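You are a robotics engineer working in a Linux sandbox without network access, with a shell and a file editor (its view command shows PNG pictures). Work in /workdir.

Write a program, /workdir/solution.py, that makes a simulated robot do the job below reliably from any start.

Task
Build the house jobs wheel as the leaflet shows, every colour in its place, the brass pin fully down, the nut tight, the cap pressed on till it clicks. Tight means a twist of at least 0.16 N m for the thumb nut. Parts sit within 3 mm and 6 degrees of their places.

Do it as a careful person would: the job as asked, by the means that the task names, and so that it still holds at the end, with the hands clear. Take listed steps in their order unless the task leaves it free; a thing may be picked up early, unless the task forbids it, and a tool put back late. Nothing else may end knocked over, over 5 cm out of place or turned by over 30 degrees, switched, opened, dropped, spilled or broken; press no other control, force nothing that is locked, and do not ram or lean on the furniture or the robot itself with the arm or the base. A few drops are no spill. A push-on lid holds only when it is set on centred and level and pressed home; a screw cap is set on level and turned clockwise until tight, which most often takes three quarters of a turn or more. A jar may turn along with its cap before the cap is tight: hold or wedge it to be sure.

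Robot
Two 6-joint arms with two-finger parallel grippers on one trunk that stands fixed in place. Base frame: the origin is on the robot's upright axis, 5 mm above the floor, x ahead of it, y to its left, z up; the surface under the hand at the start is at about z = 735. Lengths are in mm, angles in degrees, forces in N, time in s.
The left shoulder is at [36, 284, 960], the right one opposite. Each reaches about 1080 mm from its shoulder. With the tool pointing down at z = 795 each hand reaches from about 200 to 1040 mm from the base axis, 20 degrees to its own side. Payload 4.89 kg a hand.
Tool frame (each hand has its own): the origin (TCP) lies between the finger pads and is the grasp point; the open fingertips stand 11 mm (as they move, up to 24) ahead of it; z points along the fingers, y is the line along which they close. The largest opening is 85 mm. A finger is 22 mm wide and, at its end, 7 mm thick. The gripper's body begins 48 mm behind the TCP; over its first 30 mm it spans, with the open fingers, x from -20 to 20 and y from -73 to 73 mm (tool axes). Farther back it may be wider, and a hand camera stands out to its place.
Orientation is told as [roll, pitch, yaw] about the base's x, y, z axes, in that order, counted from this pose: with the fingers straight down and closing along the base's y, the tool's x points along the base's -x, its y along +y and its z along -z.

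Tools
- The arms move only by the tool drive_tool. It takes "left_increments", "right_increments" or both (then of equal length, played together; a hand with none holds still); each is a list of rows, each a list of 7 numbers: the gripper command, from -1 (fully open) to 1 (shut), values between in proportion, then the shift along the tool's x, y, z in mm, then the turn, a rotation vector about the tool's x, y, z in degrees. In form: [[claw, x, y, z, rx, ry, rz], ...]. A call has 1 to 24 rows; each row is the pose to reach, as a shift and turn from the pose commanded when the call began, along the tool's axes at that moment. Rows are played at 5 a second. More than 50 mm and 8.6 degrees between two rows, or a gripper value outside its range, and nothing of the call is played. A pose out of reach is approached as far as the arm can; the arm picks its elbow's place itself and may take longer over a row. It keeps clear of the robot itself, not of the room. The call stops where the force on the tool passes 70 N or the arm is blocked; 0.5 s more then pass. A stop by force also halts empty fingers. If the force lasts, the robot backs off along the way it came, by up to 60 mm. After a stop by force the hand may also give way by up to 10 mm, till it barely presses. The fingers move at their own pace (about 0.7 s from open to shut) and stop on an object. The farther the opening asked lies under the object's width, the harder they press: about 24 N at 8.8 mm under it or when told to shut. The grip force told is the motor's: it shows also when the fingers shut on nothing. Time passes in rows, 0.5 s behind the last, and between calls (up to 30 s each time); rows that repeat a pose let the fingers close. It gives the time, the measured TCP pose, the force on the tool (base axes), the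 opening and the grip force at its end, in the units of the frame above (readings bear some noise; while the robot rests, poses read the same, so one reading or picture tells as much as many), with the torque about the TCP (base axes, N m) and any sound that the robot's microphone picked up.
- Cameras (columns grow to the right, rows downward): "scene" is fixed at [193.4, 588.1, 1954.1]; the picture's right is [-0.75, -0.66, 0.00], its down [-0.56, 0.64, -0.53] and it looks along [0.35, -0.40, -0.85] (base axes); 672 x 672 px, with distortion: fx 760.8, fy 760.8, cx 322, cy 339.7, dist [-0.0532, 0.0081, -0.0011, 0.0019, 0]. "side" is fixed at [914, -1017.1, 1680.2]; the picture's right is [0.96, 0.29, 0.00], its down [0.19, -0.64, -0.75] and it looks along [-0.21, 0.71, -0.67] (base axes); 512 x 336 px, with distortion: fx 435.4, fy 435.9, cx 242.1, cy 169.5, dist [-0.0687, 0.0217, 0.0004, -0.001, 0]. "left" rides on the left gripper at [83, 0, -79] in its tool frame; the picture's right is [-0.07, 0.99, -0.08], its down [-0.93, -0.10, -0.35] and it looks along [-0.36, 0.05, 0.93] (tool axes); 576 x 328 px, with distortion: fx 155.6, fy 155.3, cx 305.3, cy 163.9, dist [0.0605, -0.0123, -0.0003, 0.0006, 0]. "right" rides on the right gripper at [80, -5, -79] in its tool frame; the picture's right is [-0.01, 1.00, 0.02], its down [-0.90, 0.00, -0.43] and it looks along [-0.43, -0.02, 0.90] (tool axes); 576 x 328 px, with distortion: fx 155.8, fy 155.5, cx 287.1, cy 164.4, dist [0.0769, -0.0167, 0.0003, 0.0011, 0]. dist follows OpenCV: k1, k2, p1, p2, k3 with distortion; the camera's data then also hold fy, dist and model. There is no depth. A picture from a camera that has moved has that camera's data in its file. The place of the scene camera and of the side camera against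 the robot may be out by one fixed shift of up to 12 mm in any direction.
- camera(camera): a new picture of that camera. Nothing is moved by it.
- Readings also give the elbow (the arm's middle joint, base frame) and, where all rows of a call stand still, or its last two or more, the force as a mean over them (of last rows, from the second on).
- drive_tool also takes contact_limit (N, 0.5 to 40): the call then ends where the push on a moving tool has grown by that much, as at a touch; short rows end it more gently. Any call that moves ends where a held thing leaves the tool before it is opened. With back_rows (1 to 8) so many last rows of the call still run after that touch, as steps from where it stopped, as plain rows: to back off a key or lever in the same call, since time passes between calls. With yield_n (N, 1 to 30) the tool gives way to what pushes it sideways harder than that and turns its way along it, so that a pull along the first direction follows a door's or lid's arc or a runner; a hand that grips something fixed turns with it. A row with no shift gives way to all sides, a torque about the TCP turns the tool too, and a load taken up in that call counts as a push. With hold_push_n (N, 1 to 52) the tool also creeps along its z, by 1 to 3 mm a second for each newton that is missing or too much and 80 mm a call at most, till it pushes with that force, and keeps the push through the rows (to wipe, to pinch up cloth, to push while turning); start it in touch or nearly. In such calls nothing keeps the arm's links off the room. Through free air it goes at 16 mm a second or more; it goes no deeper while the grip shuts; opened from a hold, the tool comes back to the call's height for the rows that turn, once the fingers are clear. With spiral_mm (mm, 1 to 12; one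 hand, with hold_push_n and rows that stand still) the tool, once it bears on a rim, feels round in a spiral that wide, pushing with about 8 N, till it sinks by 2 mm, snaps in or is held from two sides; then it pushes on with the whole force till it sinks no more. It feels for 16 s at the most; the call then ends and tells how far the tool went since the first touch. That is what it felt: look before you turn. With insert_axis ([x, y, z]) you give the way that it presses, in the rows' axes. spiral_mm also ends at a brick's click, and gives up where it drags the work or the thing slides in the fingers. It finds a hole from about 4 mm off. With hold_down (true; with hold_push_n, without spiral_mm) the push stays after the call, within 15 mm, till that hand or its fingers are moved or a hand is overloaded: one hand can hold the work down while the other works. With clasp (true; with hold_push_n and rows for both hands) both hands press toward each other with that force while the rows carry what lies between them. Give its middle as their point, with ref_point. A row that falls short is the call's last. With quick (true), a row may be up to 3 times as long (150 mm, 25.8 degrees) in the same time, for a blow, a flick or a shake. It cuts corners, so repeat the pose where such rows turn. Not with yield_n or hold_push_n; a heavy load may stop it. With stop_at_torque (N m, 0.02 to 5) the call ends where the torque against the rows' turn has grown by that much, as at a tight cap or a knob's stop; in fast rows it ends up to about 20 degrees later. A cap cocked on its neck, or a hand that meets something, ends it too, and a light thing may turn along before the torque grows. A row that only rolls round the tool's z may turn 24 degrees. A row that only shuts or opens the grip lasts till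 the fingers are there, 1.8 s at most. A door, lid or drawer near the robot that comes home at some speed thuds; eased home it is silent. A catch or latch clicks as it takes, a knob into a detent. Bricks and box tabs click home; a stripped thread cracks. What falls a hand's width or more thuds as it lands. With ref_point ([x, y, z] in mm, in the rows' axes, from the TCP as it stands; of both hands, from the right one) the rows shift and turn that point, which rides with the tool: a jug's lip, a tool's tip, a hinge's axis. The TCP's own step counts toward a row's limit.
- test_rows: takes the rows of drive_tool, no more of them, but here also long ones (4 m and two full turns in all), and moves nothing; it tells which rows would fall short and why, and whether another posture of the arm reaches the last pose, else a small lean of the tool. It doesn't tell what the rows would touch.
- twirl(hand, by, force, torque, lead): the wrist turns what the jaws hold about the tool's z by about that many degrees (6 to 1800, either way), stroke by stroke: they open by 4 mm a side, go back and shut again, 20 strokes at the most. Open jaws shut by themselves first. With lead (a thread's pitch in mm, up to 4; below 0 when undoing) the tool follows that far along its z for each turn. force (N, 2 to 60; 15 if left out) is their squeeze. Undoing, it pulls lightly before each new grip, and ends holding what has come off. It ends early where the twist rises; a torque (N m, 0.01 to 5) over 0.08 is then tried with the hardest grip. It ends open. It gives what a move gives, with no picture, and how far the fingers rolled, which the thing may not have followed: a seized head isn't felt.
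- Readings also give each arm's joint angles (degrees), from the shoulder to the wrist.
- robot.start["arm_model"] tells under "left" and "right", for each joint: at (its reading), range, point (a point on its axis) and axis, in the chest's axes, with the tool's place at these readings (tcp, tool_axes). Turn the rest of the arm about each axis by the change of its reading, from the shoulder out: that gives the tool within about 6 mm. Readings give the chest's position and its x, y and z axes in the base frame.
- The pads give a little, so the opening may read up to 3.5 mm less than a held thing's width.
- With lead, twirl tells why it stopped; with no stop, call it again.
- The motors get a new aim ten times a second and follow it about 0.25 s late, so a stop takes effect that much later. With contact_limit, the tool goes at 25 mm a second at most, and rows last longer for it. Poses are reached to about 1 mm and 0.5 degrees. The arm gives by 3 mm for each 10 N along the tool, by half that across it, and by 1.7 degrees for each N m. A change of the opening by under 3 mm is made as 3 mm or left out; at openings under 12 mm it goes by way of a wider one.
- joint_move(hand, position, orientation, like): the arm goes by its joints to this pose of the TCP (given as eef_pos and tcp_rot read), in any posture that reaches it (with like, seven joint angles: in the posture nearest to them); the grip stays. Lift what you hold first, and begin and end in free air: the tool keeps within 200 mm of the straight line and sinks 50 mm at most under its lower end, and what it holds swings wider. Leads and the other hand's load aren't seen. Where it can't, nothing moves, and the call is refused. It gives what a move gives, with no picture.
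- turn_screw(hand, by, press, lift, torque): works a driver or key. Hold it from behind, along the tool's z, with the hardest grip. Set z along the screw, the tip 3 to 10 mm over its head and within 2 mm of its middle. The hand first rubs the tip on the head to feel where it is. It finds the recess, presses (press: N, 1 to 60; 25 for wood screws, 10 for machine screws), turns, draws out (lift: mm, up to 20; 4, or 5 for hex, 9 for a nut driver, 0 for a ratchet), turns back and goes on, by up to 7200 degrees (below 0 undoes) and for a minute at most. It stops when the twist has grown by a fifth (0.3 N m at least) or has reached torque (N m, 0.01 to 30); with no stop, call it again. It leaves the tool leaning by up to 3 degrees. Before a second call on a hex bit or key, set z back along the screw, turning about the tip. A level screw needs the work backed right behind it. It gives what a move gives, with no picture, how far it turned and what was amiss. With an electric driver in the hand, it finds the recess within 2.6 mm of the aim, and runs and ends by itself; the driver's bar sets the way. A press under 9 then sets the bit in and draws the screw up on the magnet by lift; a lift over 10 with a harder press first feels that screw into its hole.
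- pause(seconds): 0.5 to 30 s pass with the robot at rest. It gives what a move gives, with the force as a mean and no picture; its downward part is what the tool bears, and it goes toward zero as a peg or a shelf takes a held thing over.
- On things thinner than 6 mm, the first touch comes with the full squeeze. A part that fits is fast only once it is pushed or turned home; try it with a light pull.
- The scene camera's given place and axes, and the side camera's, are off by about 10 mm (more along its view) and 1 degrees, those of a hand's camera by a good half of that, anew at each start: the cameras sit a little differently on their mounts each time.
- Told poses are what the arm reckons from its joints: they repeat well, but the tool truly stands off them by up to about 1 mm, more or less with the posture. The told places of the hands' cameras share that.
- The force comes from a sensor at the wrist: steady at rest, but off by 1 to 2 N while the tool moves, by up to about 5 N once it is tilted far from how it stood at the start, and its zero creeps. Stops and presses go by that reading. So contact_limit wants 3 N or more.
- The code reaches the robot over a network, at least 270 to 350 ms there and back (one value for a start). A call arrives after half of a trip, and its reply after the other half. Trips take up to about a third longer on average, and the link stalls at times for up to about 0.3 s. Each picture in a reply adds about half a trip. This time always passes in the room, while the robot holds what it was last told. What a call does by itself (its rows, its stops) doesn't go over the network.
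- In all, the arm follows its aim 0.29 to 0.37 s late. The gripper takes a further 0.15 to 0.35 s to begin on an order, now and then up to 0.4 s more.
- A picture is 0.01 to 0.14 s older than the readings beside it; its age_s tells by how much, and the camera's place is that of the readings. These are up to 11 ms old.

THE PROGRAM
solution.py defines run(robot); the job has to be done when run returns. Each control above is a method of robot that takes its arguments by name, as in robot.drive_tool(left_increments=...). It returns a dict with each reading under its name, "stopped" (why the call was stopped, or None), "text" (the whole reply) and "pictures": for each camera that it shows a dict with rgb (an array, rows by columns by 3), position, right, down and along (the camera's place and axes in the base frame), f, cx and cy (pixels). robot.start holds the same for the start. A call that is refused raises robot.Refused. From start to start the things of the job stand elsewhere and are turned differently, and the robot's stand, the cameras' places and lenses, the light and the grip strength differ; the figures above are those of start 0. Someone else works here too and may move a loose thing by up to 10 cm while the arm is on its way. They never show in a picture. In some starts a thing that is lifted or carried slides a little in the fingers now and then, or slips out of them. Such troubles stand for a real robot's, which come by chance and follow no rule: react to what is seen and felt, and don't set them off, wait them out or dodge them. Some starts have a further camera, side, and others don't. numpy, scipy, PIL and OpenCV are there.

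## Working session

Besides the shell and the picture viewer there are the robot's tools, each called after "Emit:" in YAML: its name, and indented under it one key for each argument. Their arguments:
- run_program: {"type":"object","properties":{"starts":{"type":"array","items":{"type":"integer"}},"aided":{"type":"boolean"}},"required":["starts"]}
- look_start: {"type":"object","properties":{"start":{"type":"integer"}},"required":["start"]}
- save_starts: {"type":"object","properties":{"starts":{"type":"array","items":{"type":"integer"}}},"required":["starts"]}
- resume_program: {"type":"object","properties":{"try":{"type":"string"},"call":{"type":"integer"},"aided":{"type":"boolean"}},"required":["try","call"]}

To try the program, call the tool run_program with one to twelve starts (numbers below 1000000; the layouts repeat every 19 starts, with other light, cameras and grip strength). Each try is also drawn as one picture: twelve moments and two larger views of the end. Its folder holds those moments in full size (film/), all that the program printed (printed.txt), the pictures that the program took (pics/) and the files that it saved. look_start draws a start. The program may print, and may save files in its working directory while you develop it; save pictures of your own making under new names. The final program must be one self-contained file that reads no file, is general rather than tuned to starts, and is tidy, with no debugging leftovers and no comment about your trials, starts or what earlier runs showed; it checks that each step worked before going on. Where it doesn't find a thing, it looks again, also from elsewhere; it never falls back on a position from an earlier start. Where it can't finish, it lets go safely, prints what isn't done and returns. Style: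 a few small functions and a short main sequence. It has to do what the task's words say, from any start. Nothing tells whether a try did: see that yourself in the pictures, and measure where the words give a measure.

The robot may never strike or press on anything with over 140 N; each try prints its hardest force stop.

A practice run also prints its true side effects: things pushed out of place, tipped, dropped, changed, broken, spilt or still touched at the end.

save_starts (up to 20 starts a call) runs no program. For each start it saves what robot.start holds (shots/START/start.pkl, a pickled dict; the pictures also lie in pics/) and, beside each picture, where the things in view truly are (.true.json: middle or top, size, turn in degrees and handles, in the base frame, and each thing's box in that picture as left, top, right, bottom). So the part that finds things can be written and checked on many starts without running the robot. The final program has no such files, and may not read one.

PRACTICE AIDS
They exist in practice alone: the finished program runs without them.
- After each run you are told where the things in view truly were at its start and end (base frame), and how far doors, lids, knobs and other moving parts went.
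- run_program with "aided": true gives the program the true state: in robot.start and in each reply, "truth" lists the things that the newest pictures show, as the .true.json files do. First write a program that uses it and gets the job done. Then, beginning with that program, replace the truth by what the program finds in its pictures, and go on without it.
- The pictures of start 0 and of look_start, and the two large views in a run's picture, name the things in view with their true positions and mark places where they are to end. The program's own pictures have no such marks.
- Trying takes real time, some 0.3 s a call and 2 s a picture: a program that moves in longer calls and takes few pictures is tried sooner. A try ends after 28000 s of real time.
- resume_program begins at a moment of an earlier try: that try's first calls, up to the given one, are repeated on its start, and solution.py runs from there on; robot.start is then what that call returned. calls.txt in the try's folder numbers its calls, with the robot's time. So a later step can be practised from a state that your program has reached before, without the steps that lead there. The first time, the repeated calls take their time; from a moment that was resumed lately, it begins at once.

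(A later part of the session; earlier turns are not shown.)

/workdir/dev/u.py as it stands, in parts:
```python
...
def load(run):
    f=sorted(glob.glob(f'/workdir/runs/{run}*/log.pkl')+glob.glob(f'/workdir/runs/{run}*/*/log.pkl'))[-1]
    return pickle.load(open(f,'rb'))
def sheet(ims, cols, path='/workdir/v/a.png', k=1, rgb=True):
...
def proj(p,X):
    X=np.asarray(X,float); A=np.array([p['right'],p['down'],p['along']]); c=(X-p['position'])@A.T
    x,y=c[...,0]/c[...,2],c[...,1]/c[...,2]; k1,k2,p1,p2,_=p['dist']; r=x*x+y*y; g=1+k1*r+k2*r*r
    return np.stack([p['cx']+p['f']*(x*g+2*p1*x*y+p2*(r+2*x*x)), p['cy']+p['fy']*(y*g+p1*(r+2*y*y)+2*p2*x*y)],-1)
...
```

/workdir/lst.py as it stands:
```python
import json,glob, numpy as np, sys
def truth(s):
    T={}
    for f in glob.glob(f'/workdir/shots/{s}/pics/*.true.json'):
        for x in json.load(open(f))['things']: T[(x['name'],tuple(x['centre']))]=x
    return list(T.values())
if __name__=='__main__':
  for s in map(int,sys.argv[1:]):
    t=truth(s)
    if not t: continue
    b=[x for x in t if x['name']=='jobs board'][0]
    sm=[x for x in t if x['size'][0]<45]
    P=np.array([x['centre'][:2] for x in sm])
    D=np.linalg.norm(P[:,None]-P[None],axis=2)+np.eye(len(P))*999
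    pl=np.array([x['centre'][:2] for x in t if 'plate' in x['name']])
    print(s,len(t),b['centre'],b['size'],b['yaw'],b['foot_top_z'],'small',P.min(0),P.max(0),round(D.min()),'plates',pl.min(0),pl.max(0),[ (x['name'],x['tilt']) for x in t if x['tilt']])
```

View /workdir/v/a.png

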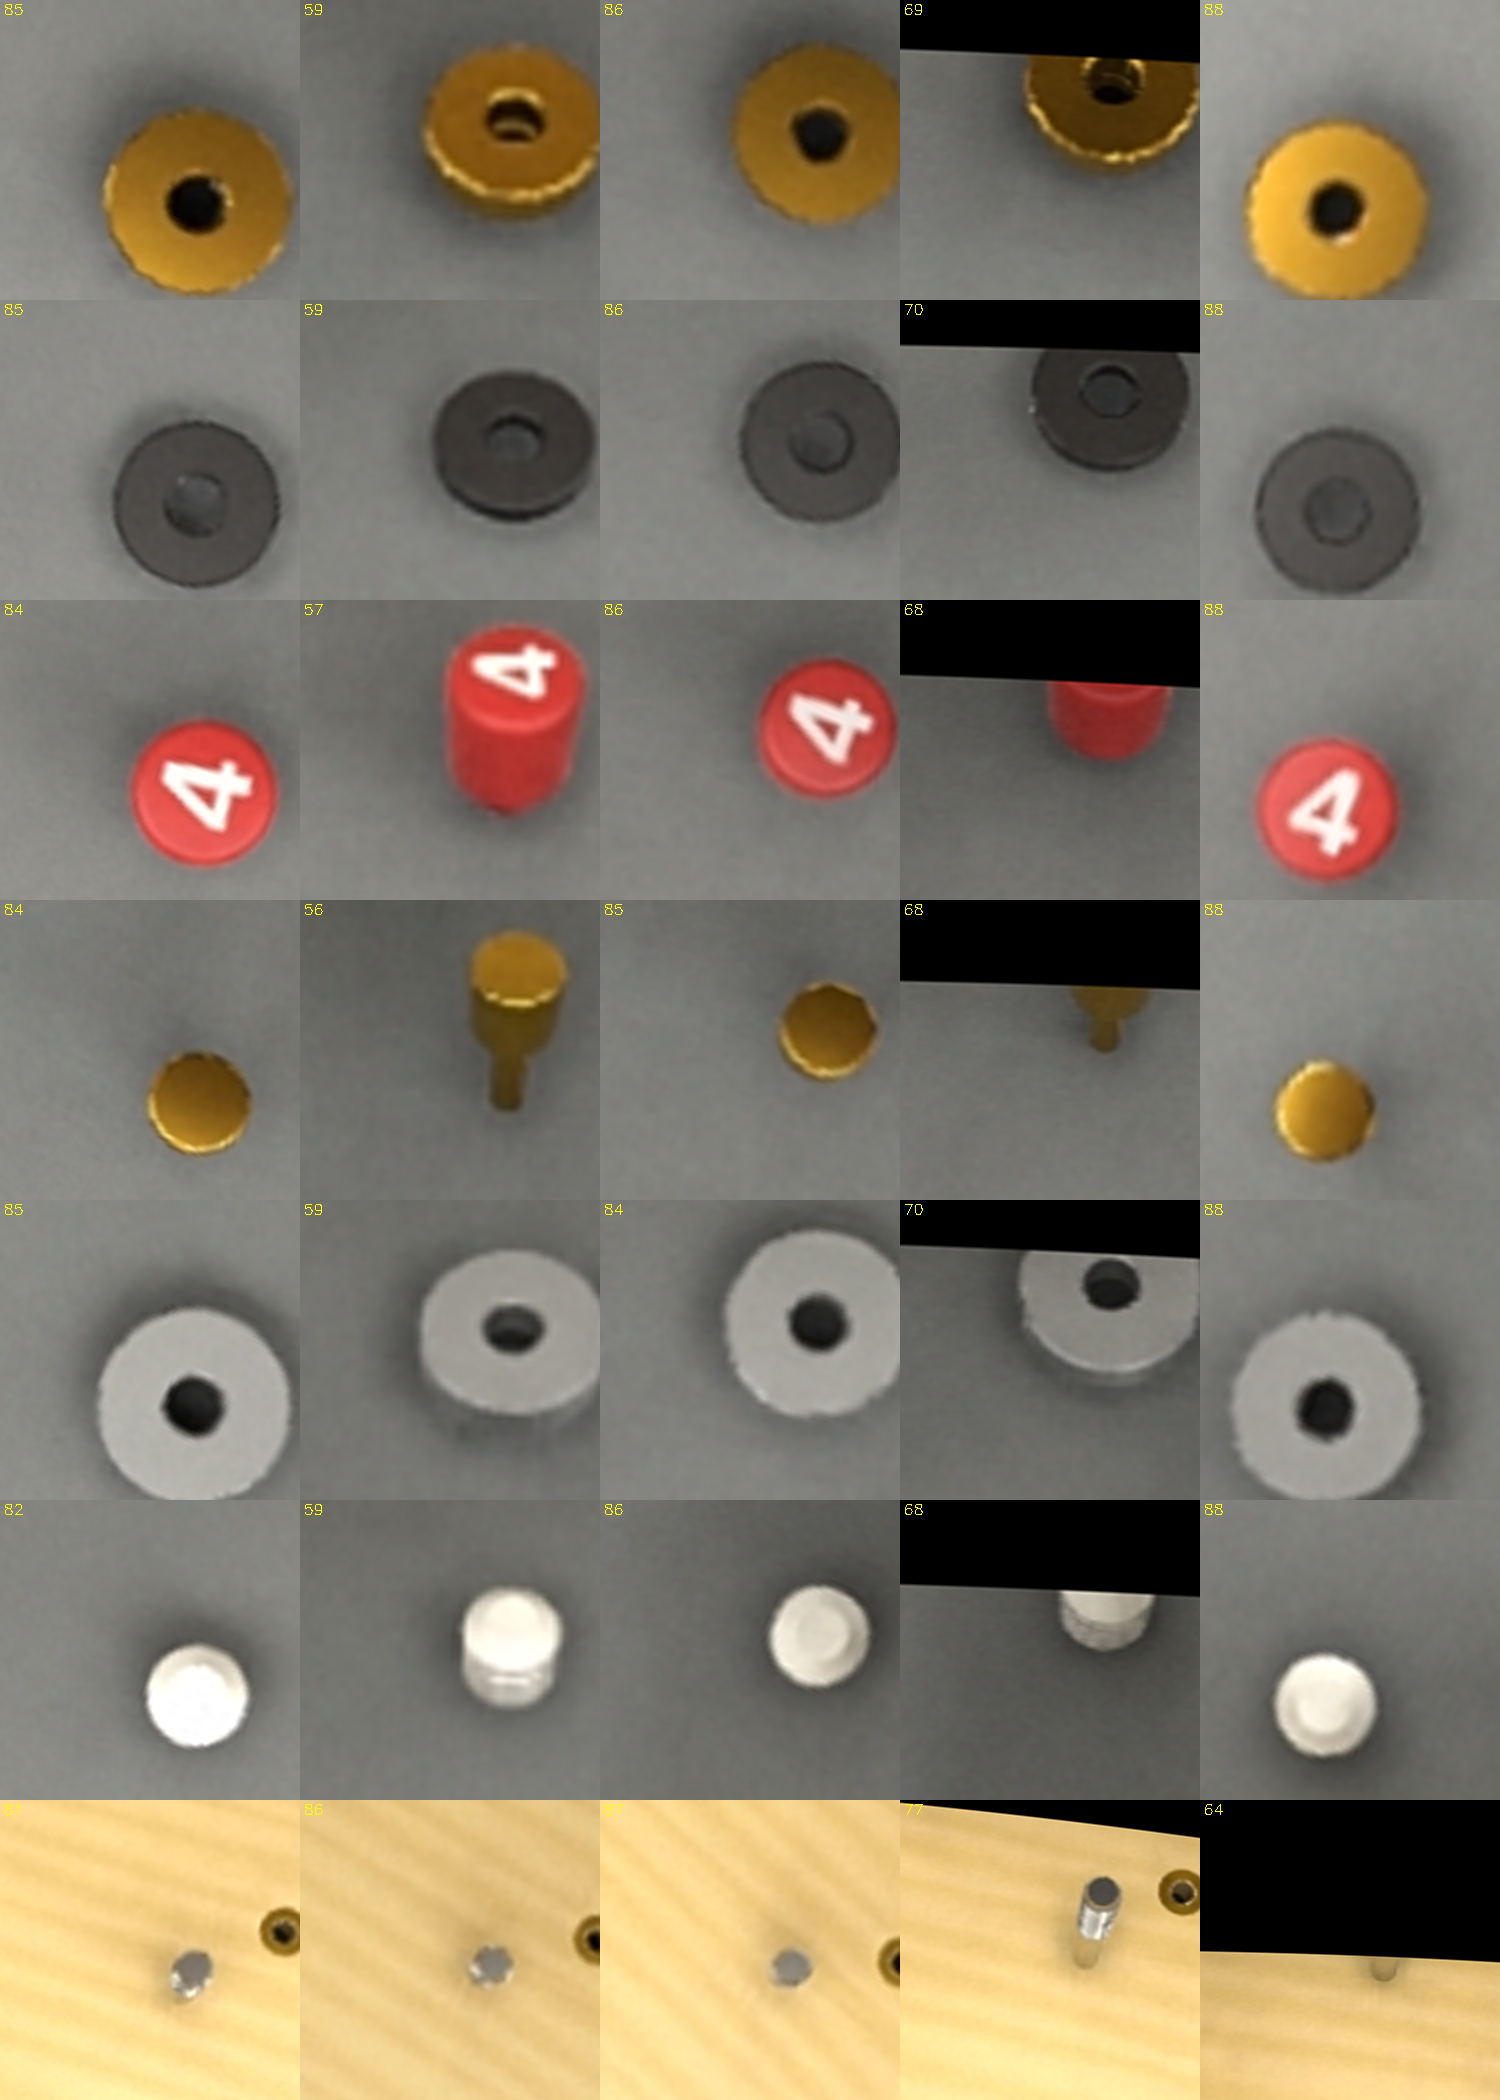

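View /workdir/v/b.png

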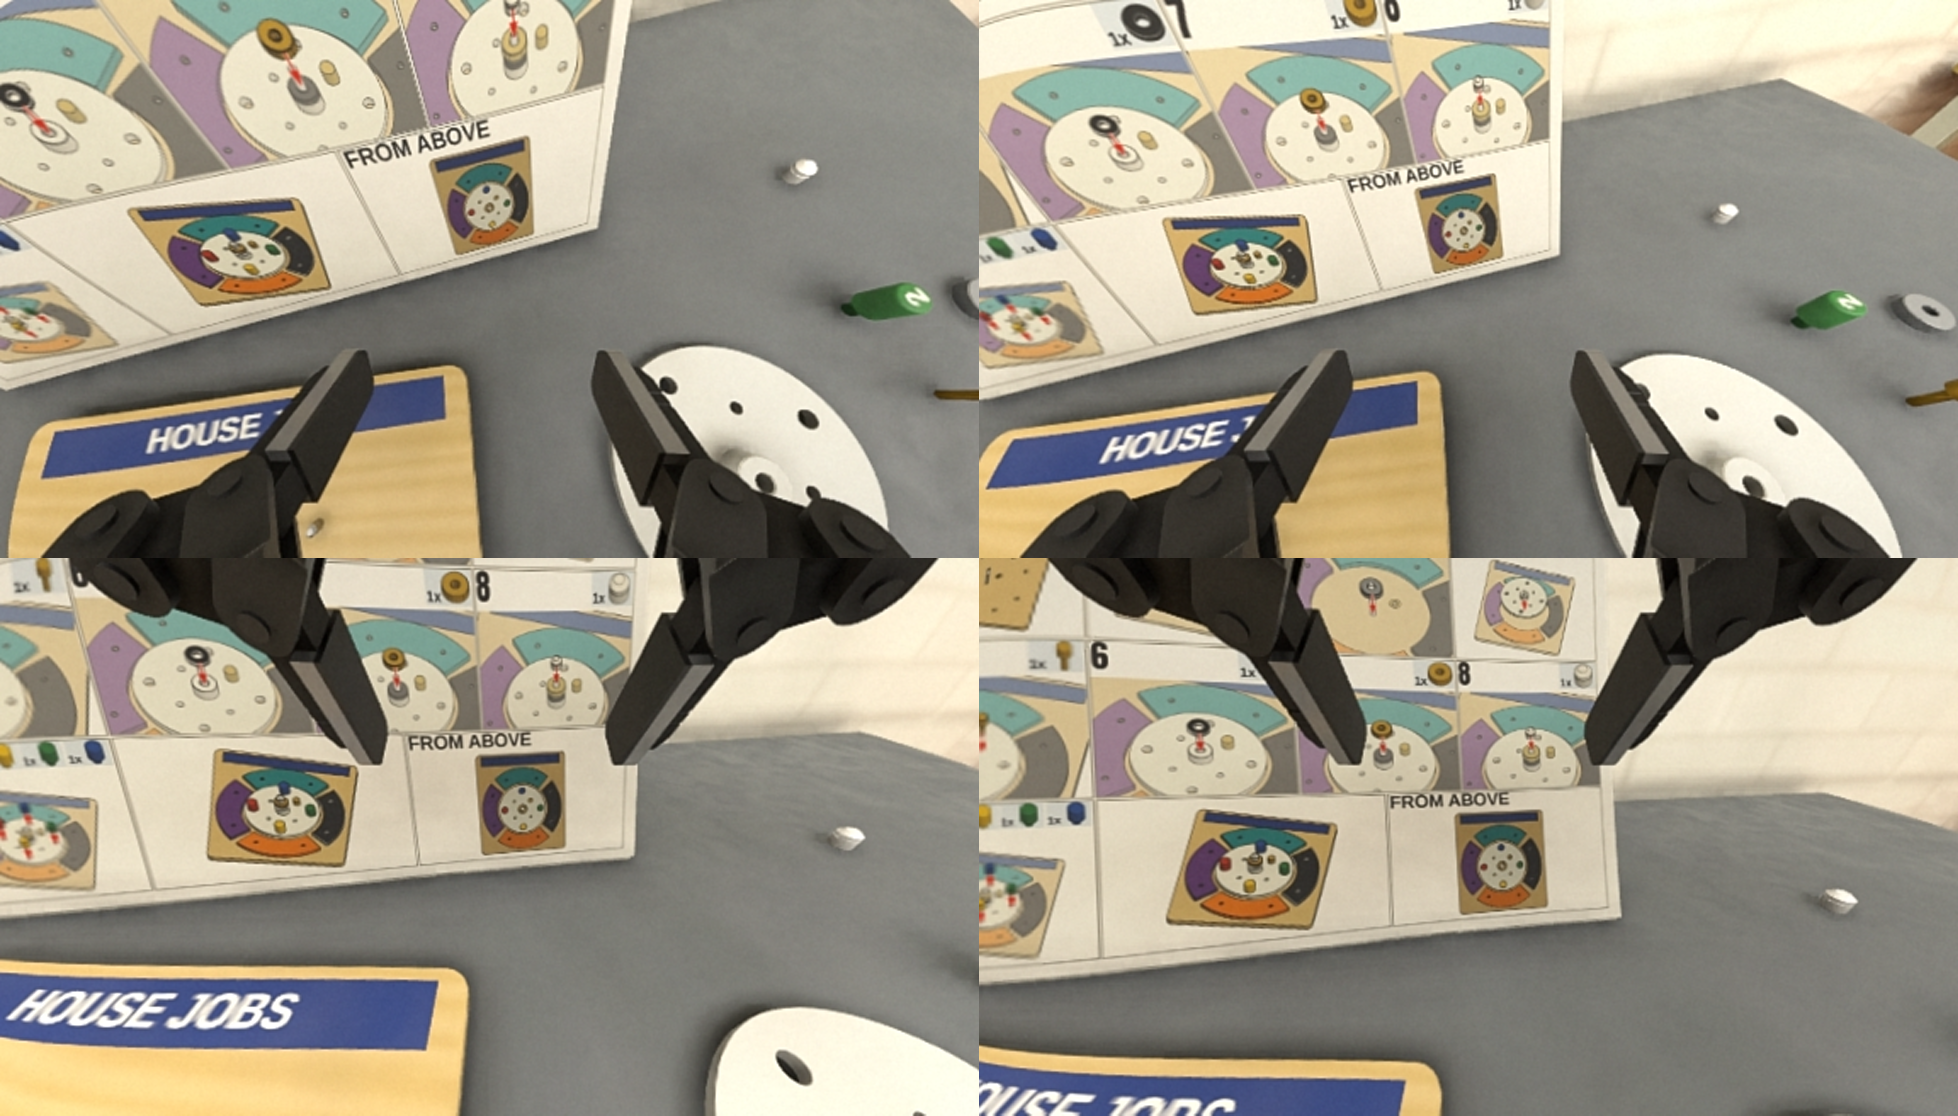

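```bash
cd /workdir; python3 -c "
import pickle, numpy as np
from lst import truth
for s in range(19):
    d=pickle.load(open(f'shots/{s}/start.pkl','rb'))
    m=d['arm_model']; t=truth(s)
    far=[(x['name'],round(min(np.hypot(x['centre'][0]-60,x['centre'][1]-420),np.hypot(x['centre'][0]-60,x['centre'][1]+420)))) for x in t]
    b=[x['centre'] for x in t if 'board' in x['name']]
    print(s,m['left']['point'][0],m['right']['point'][0],d['chest position'],[f for f in far if f[1]>870 or f[1]<380], b and (round(np.hypot(b[0][0]-60,b[0][1]-420)),round(np.hypot(b[0][0]-60,b[0][1]+420))))
"
cat > dev/fit0.py <<'E'
from u import *
from scipy.spatial.transform import Rotation as Rot
from scipy.optimize import least_squares
from scipy import ndimage as ndi
def cam(p,c):
    q=dict(p); A=np.array([p['right'],p['down'],p['along']]).T
    R=p['R']; A2=R@Rot.from_rotvec(c[3:6],degrees=True).as_matrix()@R.T@A
    q['position']=p['position']+R@c[:3]; q['right'],q['down'],q['along']=A2.T
    if len(c)>6: q['f']=p['f']*(1+c[6]/100); q['fy']=p['fy']*(1+c[6]/100); q['cx']=p['cx']+c[7]; q['cy']=p['cy']+c[8]; q['dist']=p['dist']+np.array([c[9]/100,0,0,0,0])
    return q
def circle(c,r,n=24):
    a=np.arange(n)*2*np.pi/n; N=np.c_[np.cos(a),np.sin(a),0*a]
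    return np.hstack([np.array(c)+r*N,N])
def edges(p,M,reach):
    t=np.linspace(-reach,reach,41)
    uv=proj(p,M[:,None,:3]+t[:,None]*M[:,None,3:]).astype(np.float32)
    c=cv2.remap(p['rgb'].astype(np.float32),uv,None,cv2.INTER_CUBIC,borderValue=(np.nan,)*3)
    px=np.median(np.linalg.norm(uv[:,1]-uv[:,0],axis=1))
    g=np.linalg.norm(ndi.gaussian_filter1d(c,.5/px,axis=1,order=1,mode='nearest'),axis=2)/px
    g=np.nan_to_num(g); k=g.argmax(1).clip(1,39); i=np.arange(len(M))
    a,b,d=g[i,k-1],g[i,k],g[i,k+1]; ok=(b>=a)&(b>=d)&(b>8)&np.isfinite(c).all((1,2))
    e=uv[i,k]+(uv[i,k+1]-uv[i,k])*((a-d)/(2*(a-2*b+d)-1e-9)).clip(-1,1)[:,None]
    T=proj(p,M[:,:3]+np.cross([0,0,.1],M[:,3:]))-proj(p,M[:,:3]); n=np.c_[T[:,1],-T[:,0]]; n/=np.linalg.norm(n,axis=1)[:,None]
    return e,n*ok[:,None]
def fit(model,x,views,reaches,cf=None):
    x=np.array(x,float)
    V=lambda x:[cam(p,cf(x)) for p in views] if cf else views
    for reach in reaches:
        E=[edges(p,model(x),reach) for p in V(x)]
        f=lambda x:np.concatenate([((proj(p,model(x)[:,:3])-e)*n).sum(1) for p,(e,n) in zip(V(x),E)])
        r=least_squares(f,x,loss='cauchy',f_scale=reach/6); x=r.x
    return x,r.fun.reshape(len(views),-1)
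def ortho(p,c,z,half=80,k=2):
    g=np.arange(-half*k,half*k+1)/k
    P=np.dstack([c[0]-g[:,None]+0*g, c[1]-g[None,:]+0*g[:,None], z+0*g[:,None]*g])
    return cv2.remap(p['rgb'],proj(p,P).astype(np.float32),None,cv2.INTER_CUBIC)
def draw(p,M,k=3,crop=True):
    im=cv2.resize(p['rgb'],None,fx=k,fy=k,interpolation=cv2.INTER_CUBIC)
    uv=(proj(p,M[:,:3])+.5)*k-.5
    for u in uv:
        if np.abs(u).max()<1e4: cv2.circle(im,(int(round(u[0])),int(round(u[1]))),1,(255,0,0),-1)
    if crop:
        a=np.maximum(uv.min(0)-20,0).astype(int); b=(uv.max(0)+20).astype(int); im=im[a[1]:b[1],a[0]:b[0]]
    return im
E
cd dev; cat > t1.py <<'E'
from fit0 import *
np.set_printoptions(precision=2,suppress=True,linewidth=150)
L=load('004'); V=[p for p in L if p['tag']=='wheel']
def wheel(x):
    c=x[:3]; M=[circle(c,x[4],48)]
    for k in range(8):
        a=np.radians(x[3]+45*k); M.append(circle(c+x[5+k%2]*np.array([np.cos(a),np.sin(a),0]),x[7+k%2],16))
    M.append(circle(c+[0,0,x[9]],x[10],16))
    return np.vstack(M)
x0=[731,-204,742.5,-67,68,53,30,4,3,13,4.2]
def m(x): return wheel(np.array(x0))
c,r=fit(m,[8,8,0,0,0,0],V,[10,8,6,4],lambda x:x); print(c)
x,r=fit(wheel,x0+list(c),V,[4,3,2,1.5,1.5],lambda x:x[11:]); print(x,np.median(np.abs(r),axis=1)*1.48)
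x2,r=fit(wheel,list(x)+[0,0,0,0],V,[1.5,1.5],lambda x:x[11:]); print(x2,np.median(np.abs(r),axis=1)*1.48)
for xx in (x,x2):
  print(np.array([fit(lambda y:wheel(np.r_[y,xx[4:]]),xx[:4],[cam(p,xx[11:])],[1.5,1.5])[0]-xx[:4] for p in V]).T)
sheet([draw(cam(p,x[11:]),wheel(x),2) for p in V[:8]],4)
E
python3 t1.py
```

```text
0 [60.0, 420.0, 0.0] [60.0, -420.0, 0.0] [-0.0, 0.1, 960.4] [] (707, 793)
1 [60.0, 420.0, 0.0] [60.0, -420.0, 0.0] [-0.0, -0.0, 960.0] [('alarms plate', 888), ('spacer', 873), ('room peg', 966)] (728, 757)
2 [60.0, 420.0, 0.0] [60.0, -420.0, 0.0] [0.0, -0.2, 960.0] [] (768, 738)
3 [60.0, 420.0, 0.0] [60.0, -420.0, 0.0] [-0.0, 0.0, 959.9] [('stop pin', 926), ('end cap', 998)] (696, 832)
4 [60.0, 420.0, 0.0] [60.0, -420.0, 0.0] [0.0, 0.0, 960.0] [('thumb nut', 945)] (704, 769)
5 [60.0, 420.0, 0.0] [60.0, -420.0, 0.0] [-0.1, -0.0, 960.0] [('bins plate', 365), ('end cap', 898)] (689, 772)
6 [60.0, 420.0, 0.0] [60.0, -420.0, 0.0] [-0.2, 0.1, 959.9] [('spacer', 372)] (733, 727)
7 [60.0, 420.0, 0.0] [60.0, -420.0, 0.0] [-0.2, 0.1, 959.9] [('washer', 322), ('room peg', 280), ('thumb nut', 313)] (802, 670)
8 [60.0, 420.0, 0.0] [60.0, -420.0, 0.0] [0.0, 0.1, 959.9] [('alarms plate', 936), ('spacer', 974), ('stop pin', 880)] (832, 885)
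9 [60.0, 420.0, 0.0] [60.0, -420.0, 0.0] [0.1, 0.0, 960.2] [] (777, 673)
10 [60.0, 420.0, 0.0] [60.0, -420.0, 0.0] [0.2, -0.1, 959.9] [('dishes plate', 898), ('thumb nut', 951), ('end cap', 901)] (817, 908)
11 [60.0, 420.0, 0.0] [60.0, -420.0, 0.0] [0.0, 0.1, 960.1] [('end cap', 894)] (743, 772)
12 [60.0, 420.0, 0.0] [60.0, -420.0, 0.0] [0.0, -0.1, 960.0] [] (679, 799)
13 [60.0, 420.0, 0.0] [60.0, -420.0, 0.0] [-0.1, -0.1, 960.1] [] []
14 [60.0, 420.0, 0.0] [60.0, -420.0, 0.0] [0.1, -0.2, 959.9] [('alarms plate', 329)] (691, 740)
15 [60.0, 420.0, 0.0] [60.0, -420.0, 0.0] [0.1, 0.0, 960.0] [('washer', 894), ('room peg', 871)] (655, 652)
16 [60.0, 420.0, 0.0] [60.0, -420.0, 0.0] [0.0, -0.1, 960.1] [('dishes plate', 908), ('spacer', 1004), ('end cap', 996)] (793, 836)
17 [60.0, 420.0, 0.0] [60.0, -420.0, 0.0] [-0.0, -0.1, 960.1] [('washer', 875), ('stop pin', 886), ('thumb nut', 932)] (724, 746)
18 [60.0, 420.0, 0.0] [60.0, -420.0, 0.0] [-0.1, -0.0, 960.2] [('bins plate', 366)] (660, 771)
[-5.96  8.5  14.91 -0.41 -0.16 -0.11]
[ 730.93 -203.74  742.46  -67.15   69.13   53.07   30.71    5.05    0.     13.02    4.24   -5.42    8.57   12.54   -0.45   -0.11    0.03] [0.32 0.16 0.18 0.18 0.16 0.12 0.19 0.19 0.21 0.2  0.2  0.23]
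[ 730.94 -203.74  742.74  -67.17   69.03   52.99   30.67    5.05    0.     12.97    4.23   -5.37    8.53   12.05   -0.33   -0.2     0.1     0.29
   -0.48    0.35   -0.15] [0.32 0.13 0.19 0.16 0.16 0.15 0.19 0.16 0.18 0.19 0.2  0.22]
[[ 0.13 -0.    0.02  0.03  0.   -0.01  0.04 -0.04 -0.05  0.1  -0.09 -0.02]
 [-0.18  0.05 -0.16  0.09 -0.04  0.05 -0.01 -0.11  0.06  0.04 -0.04  0.08]
 [ 0.27  0.01  0.15  0.   -0.01 -0.11  0.21  0.07  0.01 -0.09  0.1  -0.16]
 [-0.08  0.04  0.04 -0.02 -0.12  0.04  0.04 -0.01 -0.01 -0.08 -0.08  0.06]]
[[ 0.12 -0.01  0.01  0.03 -0.01 -0.03  0.04 -0.04 -0.06  0.09  0.01 -0.04]
 [-0.18  0.04 -0.17  0.1  -0.05  0.06 -0.01 -0.1   0.07  0.06  0.01  0.06]
 [ 0.23 -0.02  0.11 -0.04 -0.03 -0.05  0.16  0.03  0.03 -0.05 -0.03 -0.08]
 [-0.08  0.04  0.03 -0.01 -0.07  0.03  0.04 -0.02 -0.   -0.07 -0.1   0.05]]
```

View /workdir/v/a.png

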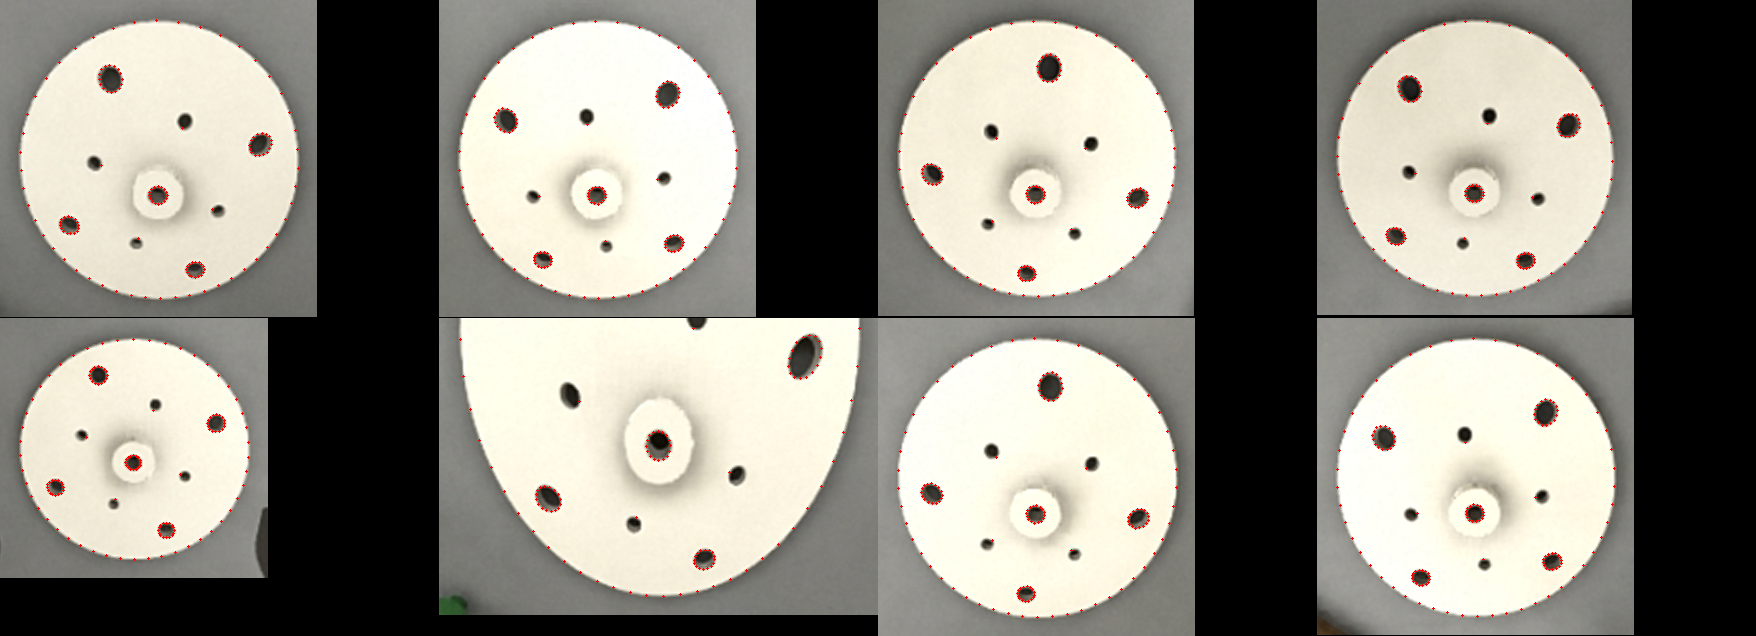

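```bash
cd /workdir/dev; cat > t2.py <<'E'
from fit0 import *
np.set_printoptions(precision=2,suppress=True,linewidth=150)
c=np.array([-5.42,8.57,12.54,-0.45,-0.11,0.03])
L3=load('003'); L=load('004')
V=[cam(p,c) for p in [L3[7],L3[8],L3[1],L3[3]]+[p for p in L if p['tag']=='post']]
P=[p for p in L if p['tag']=='plate']
sheet([ortho(V[0],(678,77),746,150,3),ortho(V[5],(678,77),746,150,3)],2)
sheet([ortho(p,(443,299),743,95,2) for p in P]+[p['rgb'][100:,200:400].repeat(2,0).repeat(2,1)[:381,:381] for p in L if p['tag']=='fing'][1:5],4,'/workdir/v/b.png')
E
python3 t2.py
```

```text
(no output)
```

View /workdir/v/a.png

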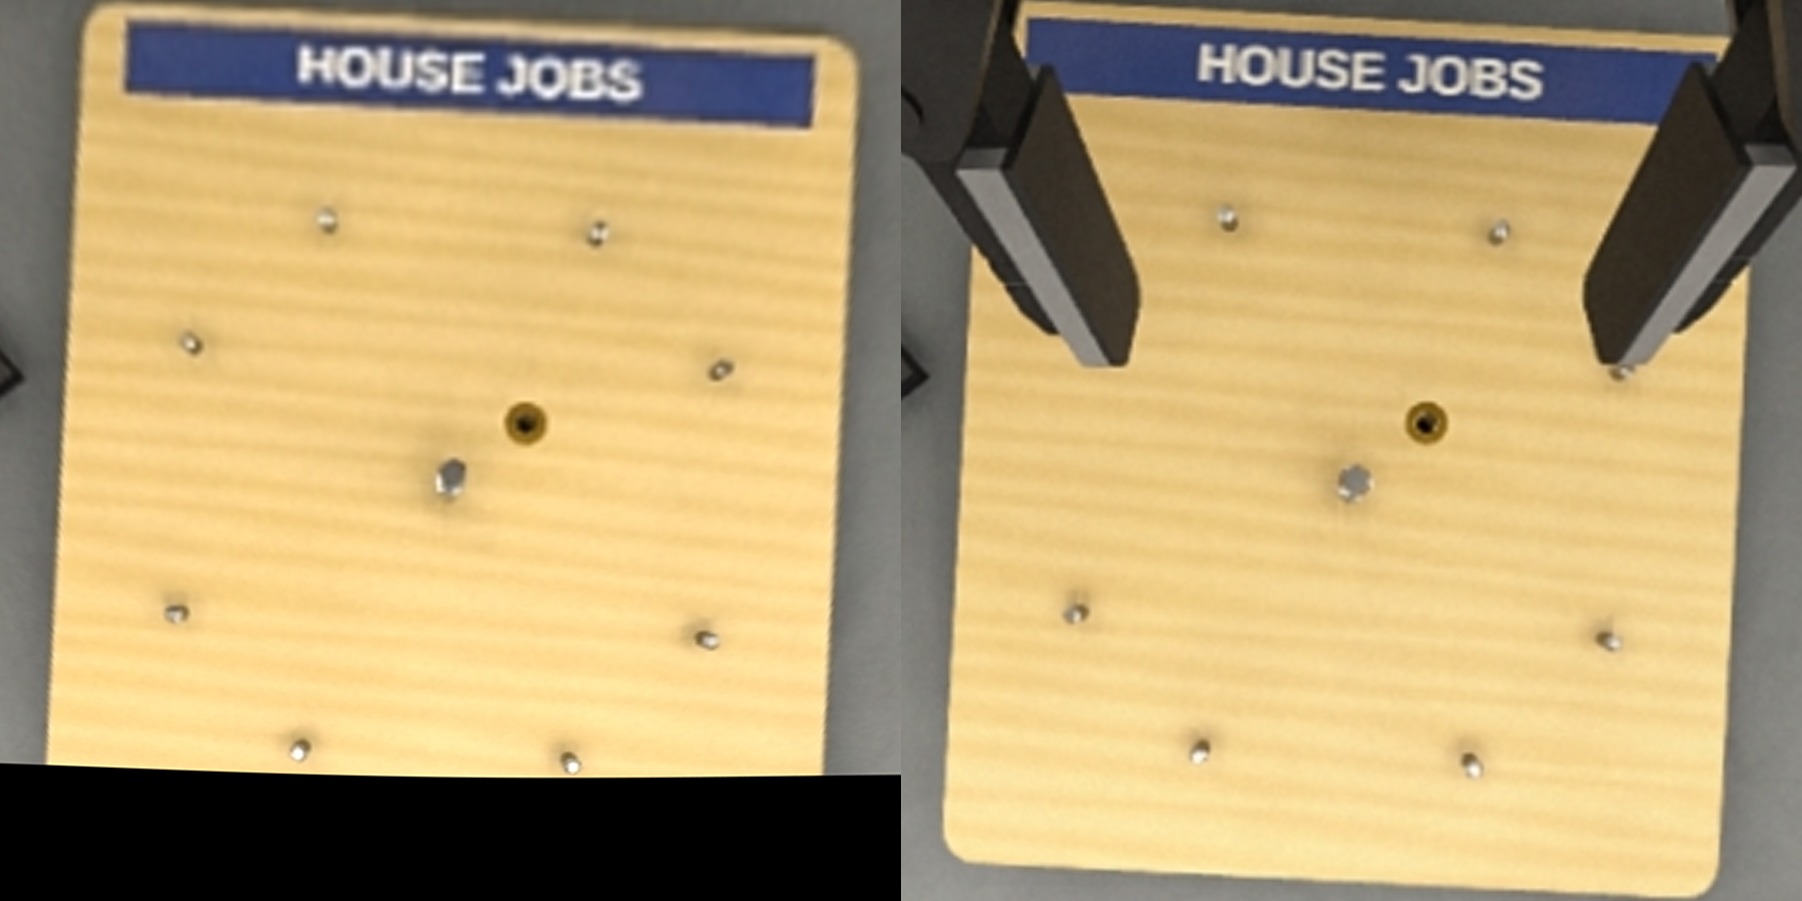

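View /workdir/v/b.png

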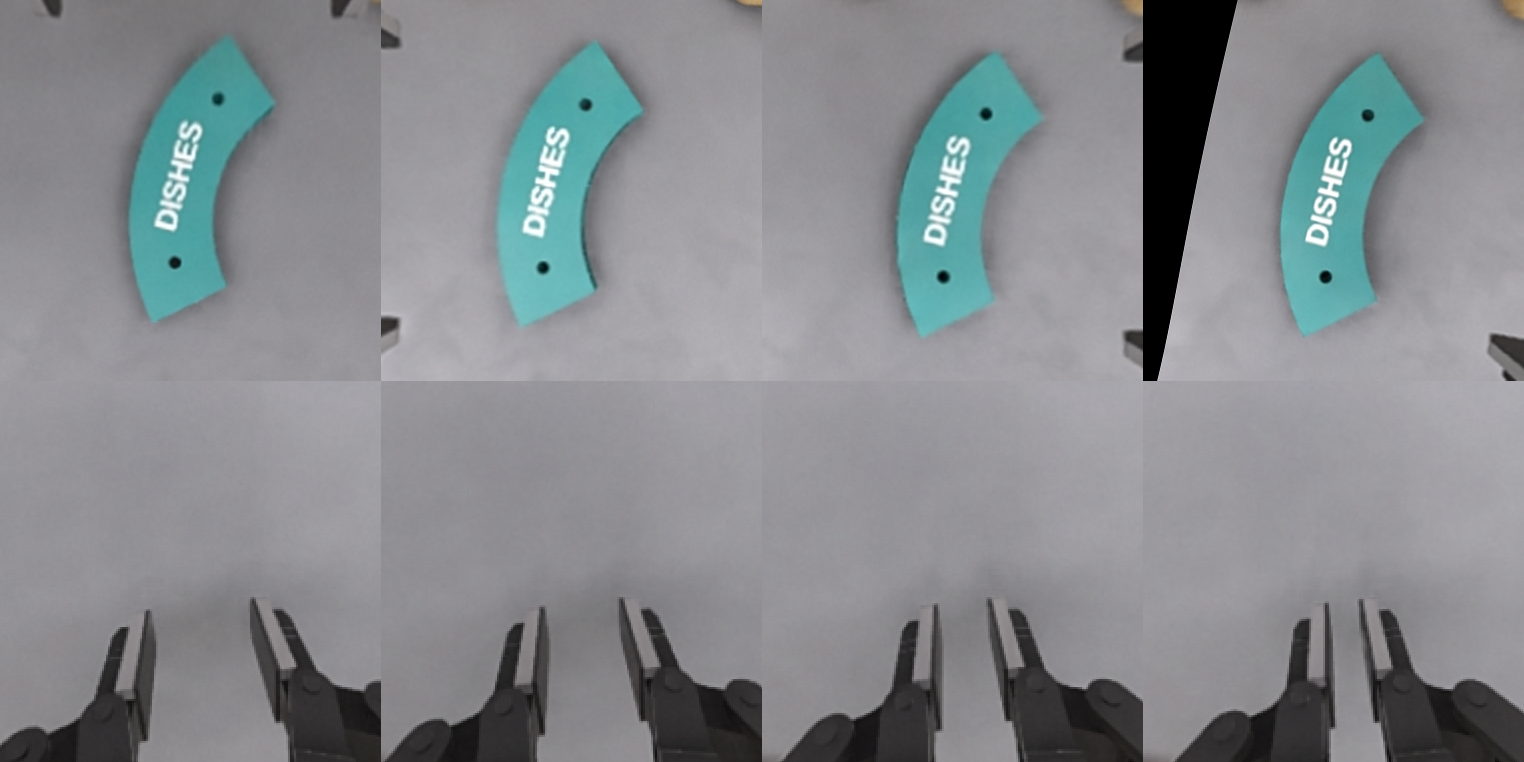

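```bash
cd /workdir/dev; cat > t2.py <<'E'
from fit0 import *
import sys; sys.path.append('..')
from lst import truth
np.set_printoptions(precision=2,suppress=True,linewidth=150)
# nominal sizes
S={}
for s in range(19):
    t=truth(s)
    if not t: continue
    b=[x for x in t if 'board' in x['name']][0]; k=(b['size'][0]+b['size'][1])/570
    for x in t: S.setdefault(x['name'].split()[-1],[]).append(np.array(x['size'])/k)
for n,v in S.items(): print(n,np.mean(v,0))
c=np.array([-5.42,8.57,12.54,-0.45,-0.11,0.03])
L3=load('003'); L=load('004')
V=[cam(p,c) for p in [L3[7],L3[8],L3[1],L3[3]]+[p for p in L if p['tag']=='post']]
P=[p for p in L if p['tag']=='plate']
def line(a,b,n):
    a,b=np.array(a,float),np.array(b,float); t=(np.arange(n)+.5)/n; d=(b-a)/np.linalg.norm(b-a)
    return np.c_[a+t[:,None]*(b-a),np.zeros(n),np.tile([d[1],-d[0],0],(n,1))]
def put(M,x,k=.9475):
    R=Rot.from_euler('z',x[3],degrees=True).as_matrix()
    return np.hstack([M[:,:3]*k@R.T+x[:3],M[:,3:]@R.T])
def board(x):
    f,b,w,b0,b1,bl,br,bx,by,r1,r2,bz,oz=x[4:17]
    O=np.vstack([line((f,-120),(f,120),30),line((-f,-120),(-f,120),30),line((-135,w),(135,w),30),line((-135,-w),(135,-w),30)]); O[:,2]=oz
    return put(np.vstack([O,line((b0,-115),(b0,115),30),line((b1,-115),(b1,115),30),line((122,bl),(140,bl),8),line((122,br),(140,br),8),circle((bx,by,bz),r1)]),x)
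x0=[678,77,746,-92.8+90,150,0,135,118,144,121,-121,11,-25,7.5,3,0,0]
x,r=fit(board,x0,V,[3,2,1.5,1.5]); print(x,np.median(np.abs(r),axis=1))
def arc(r,a,n):
    t=np.radians(np.linspace(-a,a,n)); N=np.c_[np.cos(t),np.sin(t),0*t]; return np.hstack([r*N,N])
def plate(x):
    R,r,a,hr,ha,h,a2=x[4:11]; u=lambda r,a:(r*np.cos(np.radians(a)),r*np.sin(np.radians(a)))
    M=np.vstack([arc(R,38,40),arc(r,38,30)]+[line(u(r+3,s*a2),u(R-3,s*a),10) for s in (1,-1)]+[circle((*u(hr,s*ha),0),h) for s in (1,-1)])
    M[:,0]-=96
    return put(M,x)
y0=[443,299,743.2,76,128,83,40,105,27,3.3,40]
cc,r=fit(lambda x:plate(np.array(y0)),[0,0,-8,0,0,0],P,[12,8,5,3],lambda x:x);print(cc)
y,r=fit(lambda y:plate(np.r_[y[:2],743.2,y[3:]]),y0+list(cc),P,[2.5,2,1.5,1.5],lambda x:x[11:]);print(y,np.median(np.abs(r),axis=1))
R=Rot.from_euler('z',x[3],degrees=True).as_matrix()
ims=[]
for p in (V[0],V[1],V[5],V[7]):
  for rr,a in [(0,0)]+[(105,q+s*27) for q in (0,90,180,270) for s in (1,-1)]:
    X=x[:3]+.9475*R@np.array([-13+rr*np.cos(np.radians(a)),rr*np.sin(np.radians(a)),0])
    im=ortho(p,X,X[2],10,8); 
    for h in (0,8 if rr else 60):
        Q=p['position']+(X+[0,0,h]-p['position'])*(p['position'][2]-X[2])/(p['position'][2]-X[2]-h)
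        cv2.circle(im,(int(round(80-(Q[1]-X[1])*8)),int(round(80-(Q[0]-X[0])*8))),2,(255,0,255*(h>0)),-1)
    ims.append(im)
sheet(ims,9)
W=[cam(p,c) for p in L if p['tag']=='wheel']
def wheel(x):
    c=x[:3]; M=[circle(c,x[4],48)]
    for k in range(8):
        a=np.radians(x[3]+45*k); M.append(circle(c+x[5+k%2]*np.array([np.cos(a),np.sin(a),0]),x[7+k%2],16))
    M.append(circle(c+[0,0,x[9]],x[10],16))
    return np.vstack(M)
w,r=fit(wheel,[730.9,-203.7,742.5,-67,68.5,53,33,5,3,13,4.2],W,[2,1.5,1.5]); print(w[:4],w[4:]/.9475)
E
python3 t2.py
```

```text
board [270.03 299.97  74.62]
plate [164.15  64.1    9.06]
spacer [29.99 29.99  9.06]
wheel [143.34 143.34  22.04]
washer [26.03 26.03  5.02]
peg [19.93 19.93 34.  ]
pin [13.63 13.63 38.11]
nut [28.04 28.04 13.96]
cap [14.97 14.97 14.97]
holder [220.07  43.96  17.98]
[ 677.84   77.19  749.14   -2.93  149.85   16.03  135.01  117.6   143.2   119.17 -119.69   10.41  -25.54    7.3   653.89    0.36   -0.99] [0.07 0.07 0.05 0.04 0.05 0.14 0.03 0.   0.  ]
[ 3.41 -2.67 -8.55 -1.36  1.34 -0.86]
[   444.12    302.57 -20056.77     75.38    124.6      78.91     40.95    101.87     27.08      3.31     40.97      6.88     -0.25     -6.24
     -0.77     -0.02     -0.21] [0.13 0.11 0.16 0.11]
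[ 730.93 -203.75  742.57  -67.16] [72.92 55.98 35.99  5.33  3.49 13.63  4.47]
```

View /workdir/v/a.png

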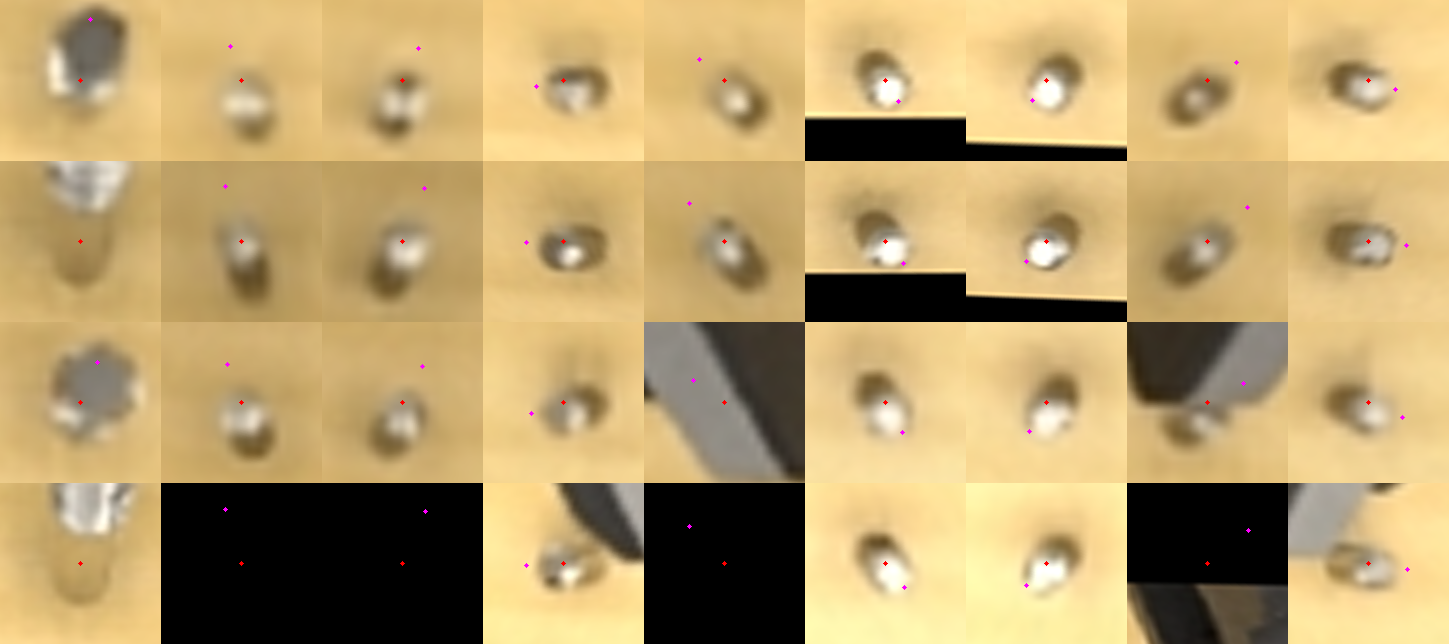

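```bash
cd /workdir/dev; ls; sed -i 's/(105,q+s\*27)/(102.5,q+s*27)/; s/\[-13+rr/[-15+rr/; s/(0,8 if rr else 60)/(0,6 if rr else 56.8)/; s/for p in (V\[0\],V\[1\],V\[5\],V\[7\])/for p in (V[0],V[1],V[5])/' t2.py; python3 t2.py >/dev/null; cat > t3.py <<'E'
from fit0 import *
ims=[]
for s,h in ((7,'right'),(6,'right'),(13,'left'),(17,'right'),(4,'left'),(18,'right')):
    d=pickle.load(open(f'../shots/{s}/start.pkl','rb')); p=d['pictures']['scene']; T=np.array(d[h+'_eef_pos'])
    k=1.3; gx=np.arange(-170*k,170*k)/k; gz=np.arange(-330*k,40*k)/k
    v=T-p['position']; ax=np.array([1,0,0]) if abs(v[1])>abs(v[0])*1.5 else np.cross([0,0,1],v)/np.hypot(*v[:2])
    P=T+gx[None,:,None]*ax+gz[:,None,None]*np.array([0,0,-1])
    im=cv2.remap(p['rgb'],proj(p,P).astype(np.float32),None,cv2.INTER_CUBIC)
    for x in range(-150,151,50):
        for z in range(-300,1,50): cv2.circle(im,(int((x+170)*k),int((z+330)*k)),2,(255,255,0),-1)
    ims.append(im); print(s,np.round(v),np.round(ax,2))
sheet(ims,3,'/workdir/v/b.png')
E
python3 t3.py
```

```text
base0.py
e1.py
e2.py
fit0.py
t1.py
t2.py
u.py
7 [ -47.  436. -452.] [1 0 0]
6 [-198.  596. -747.] [1 0 0]
13 [-324. -468. -604.] [ 0.82 -0.57  0.  ]
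17 [-257.  650. -777.] [1 0 0]
4 [ 437. -517. -413.] [ 0.76  0.65 -0.  ]
18 [ 474.  408. -392.] [-0.65  0.76  0.  ]
```

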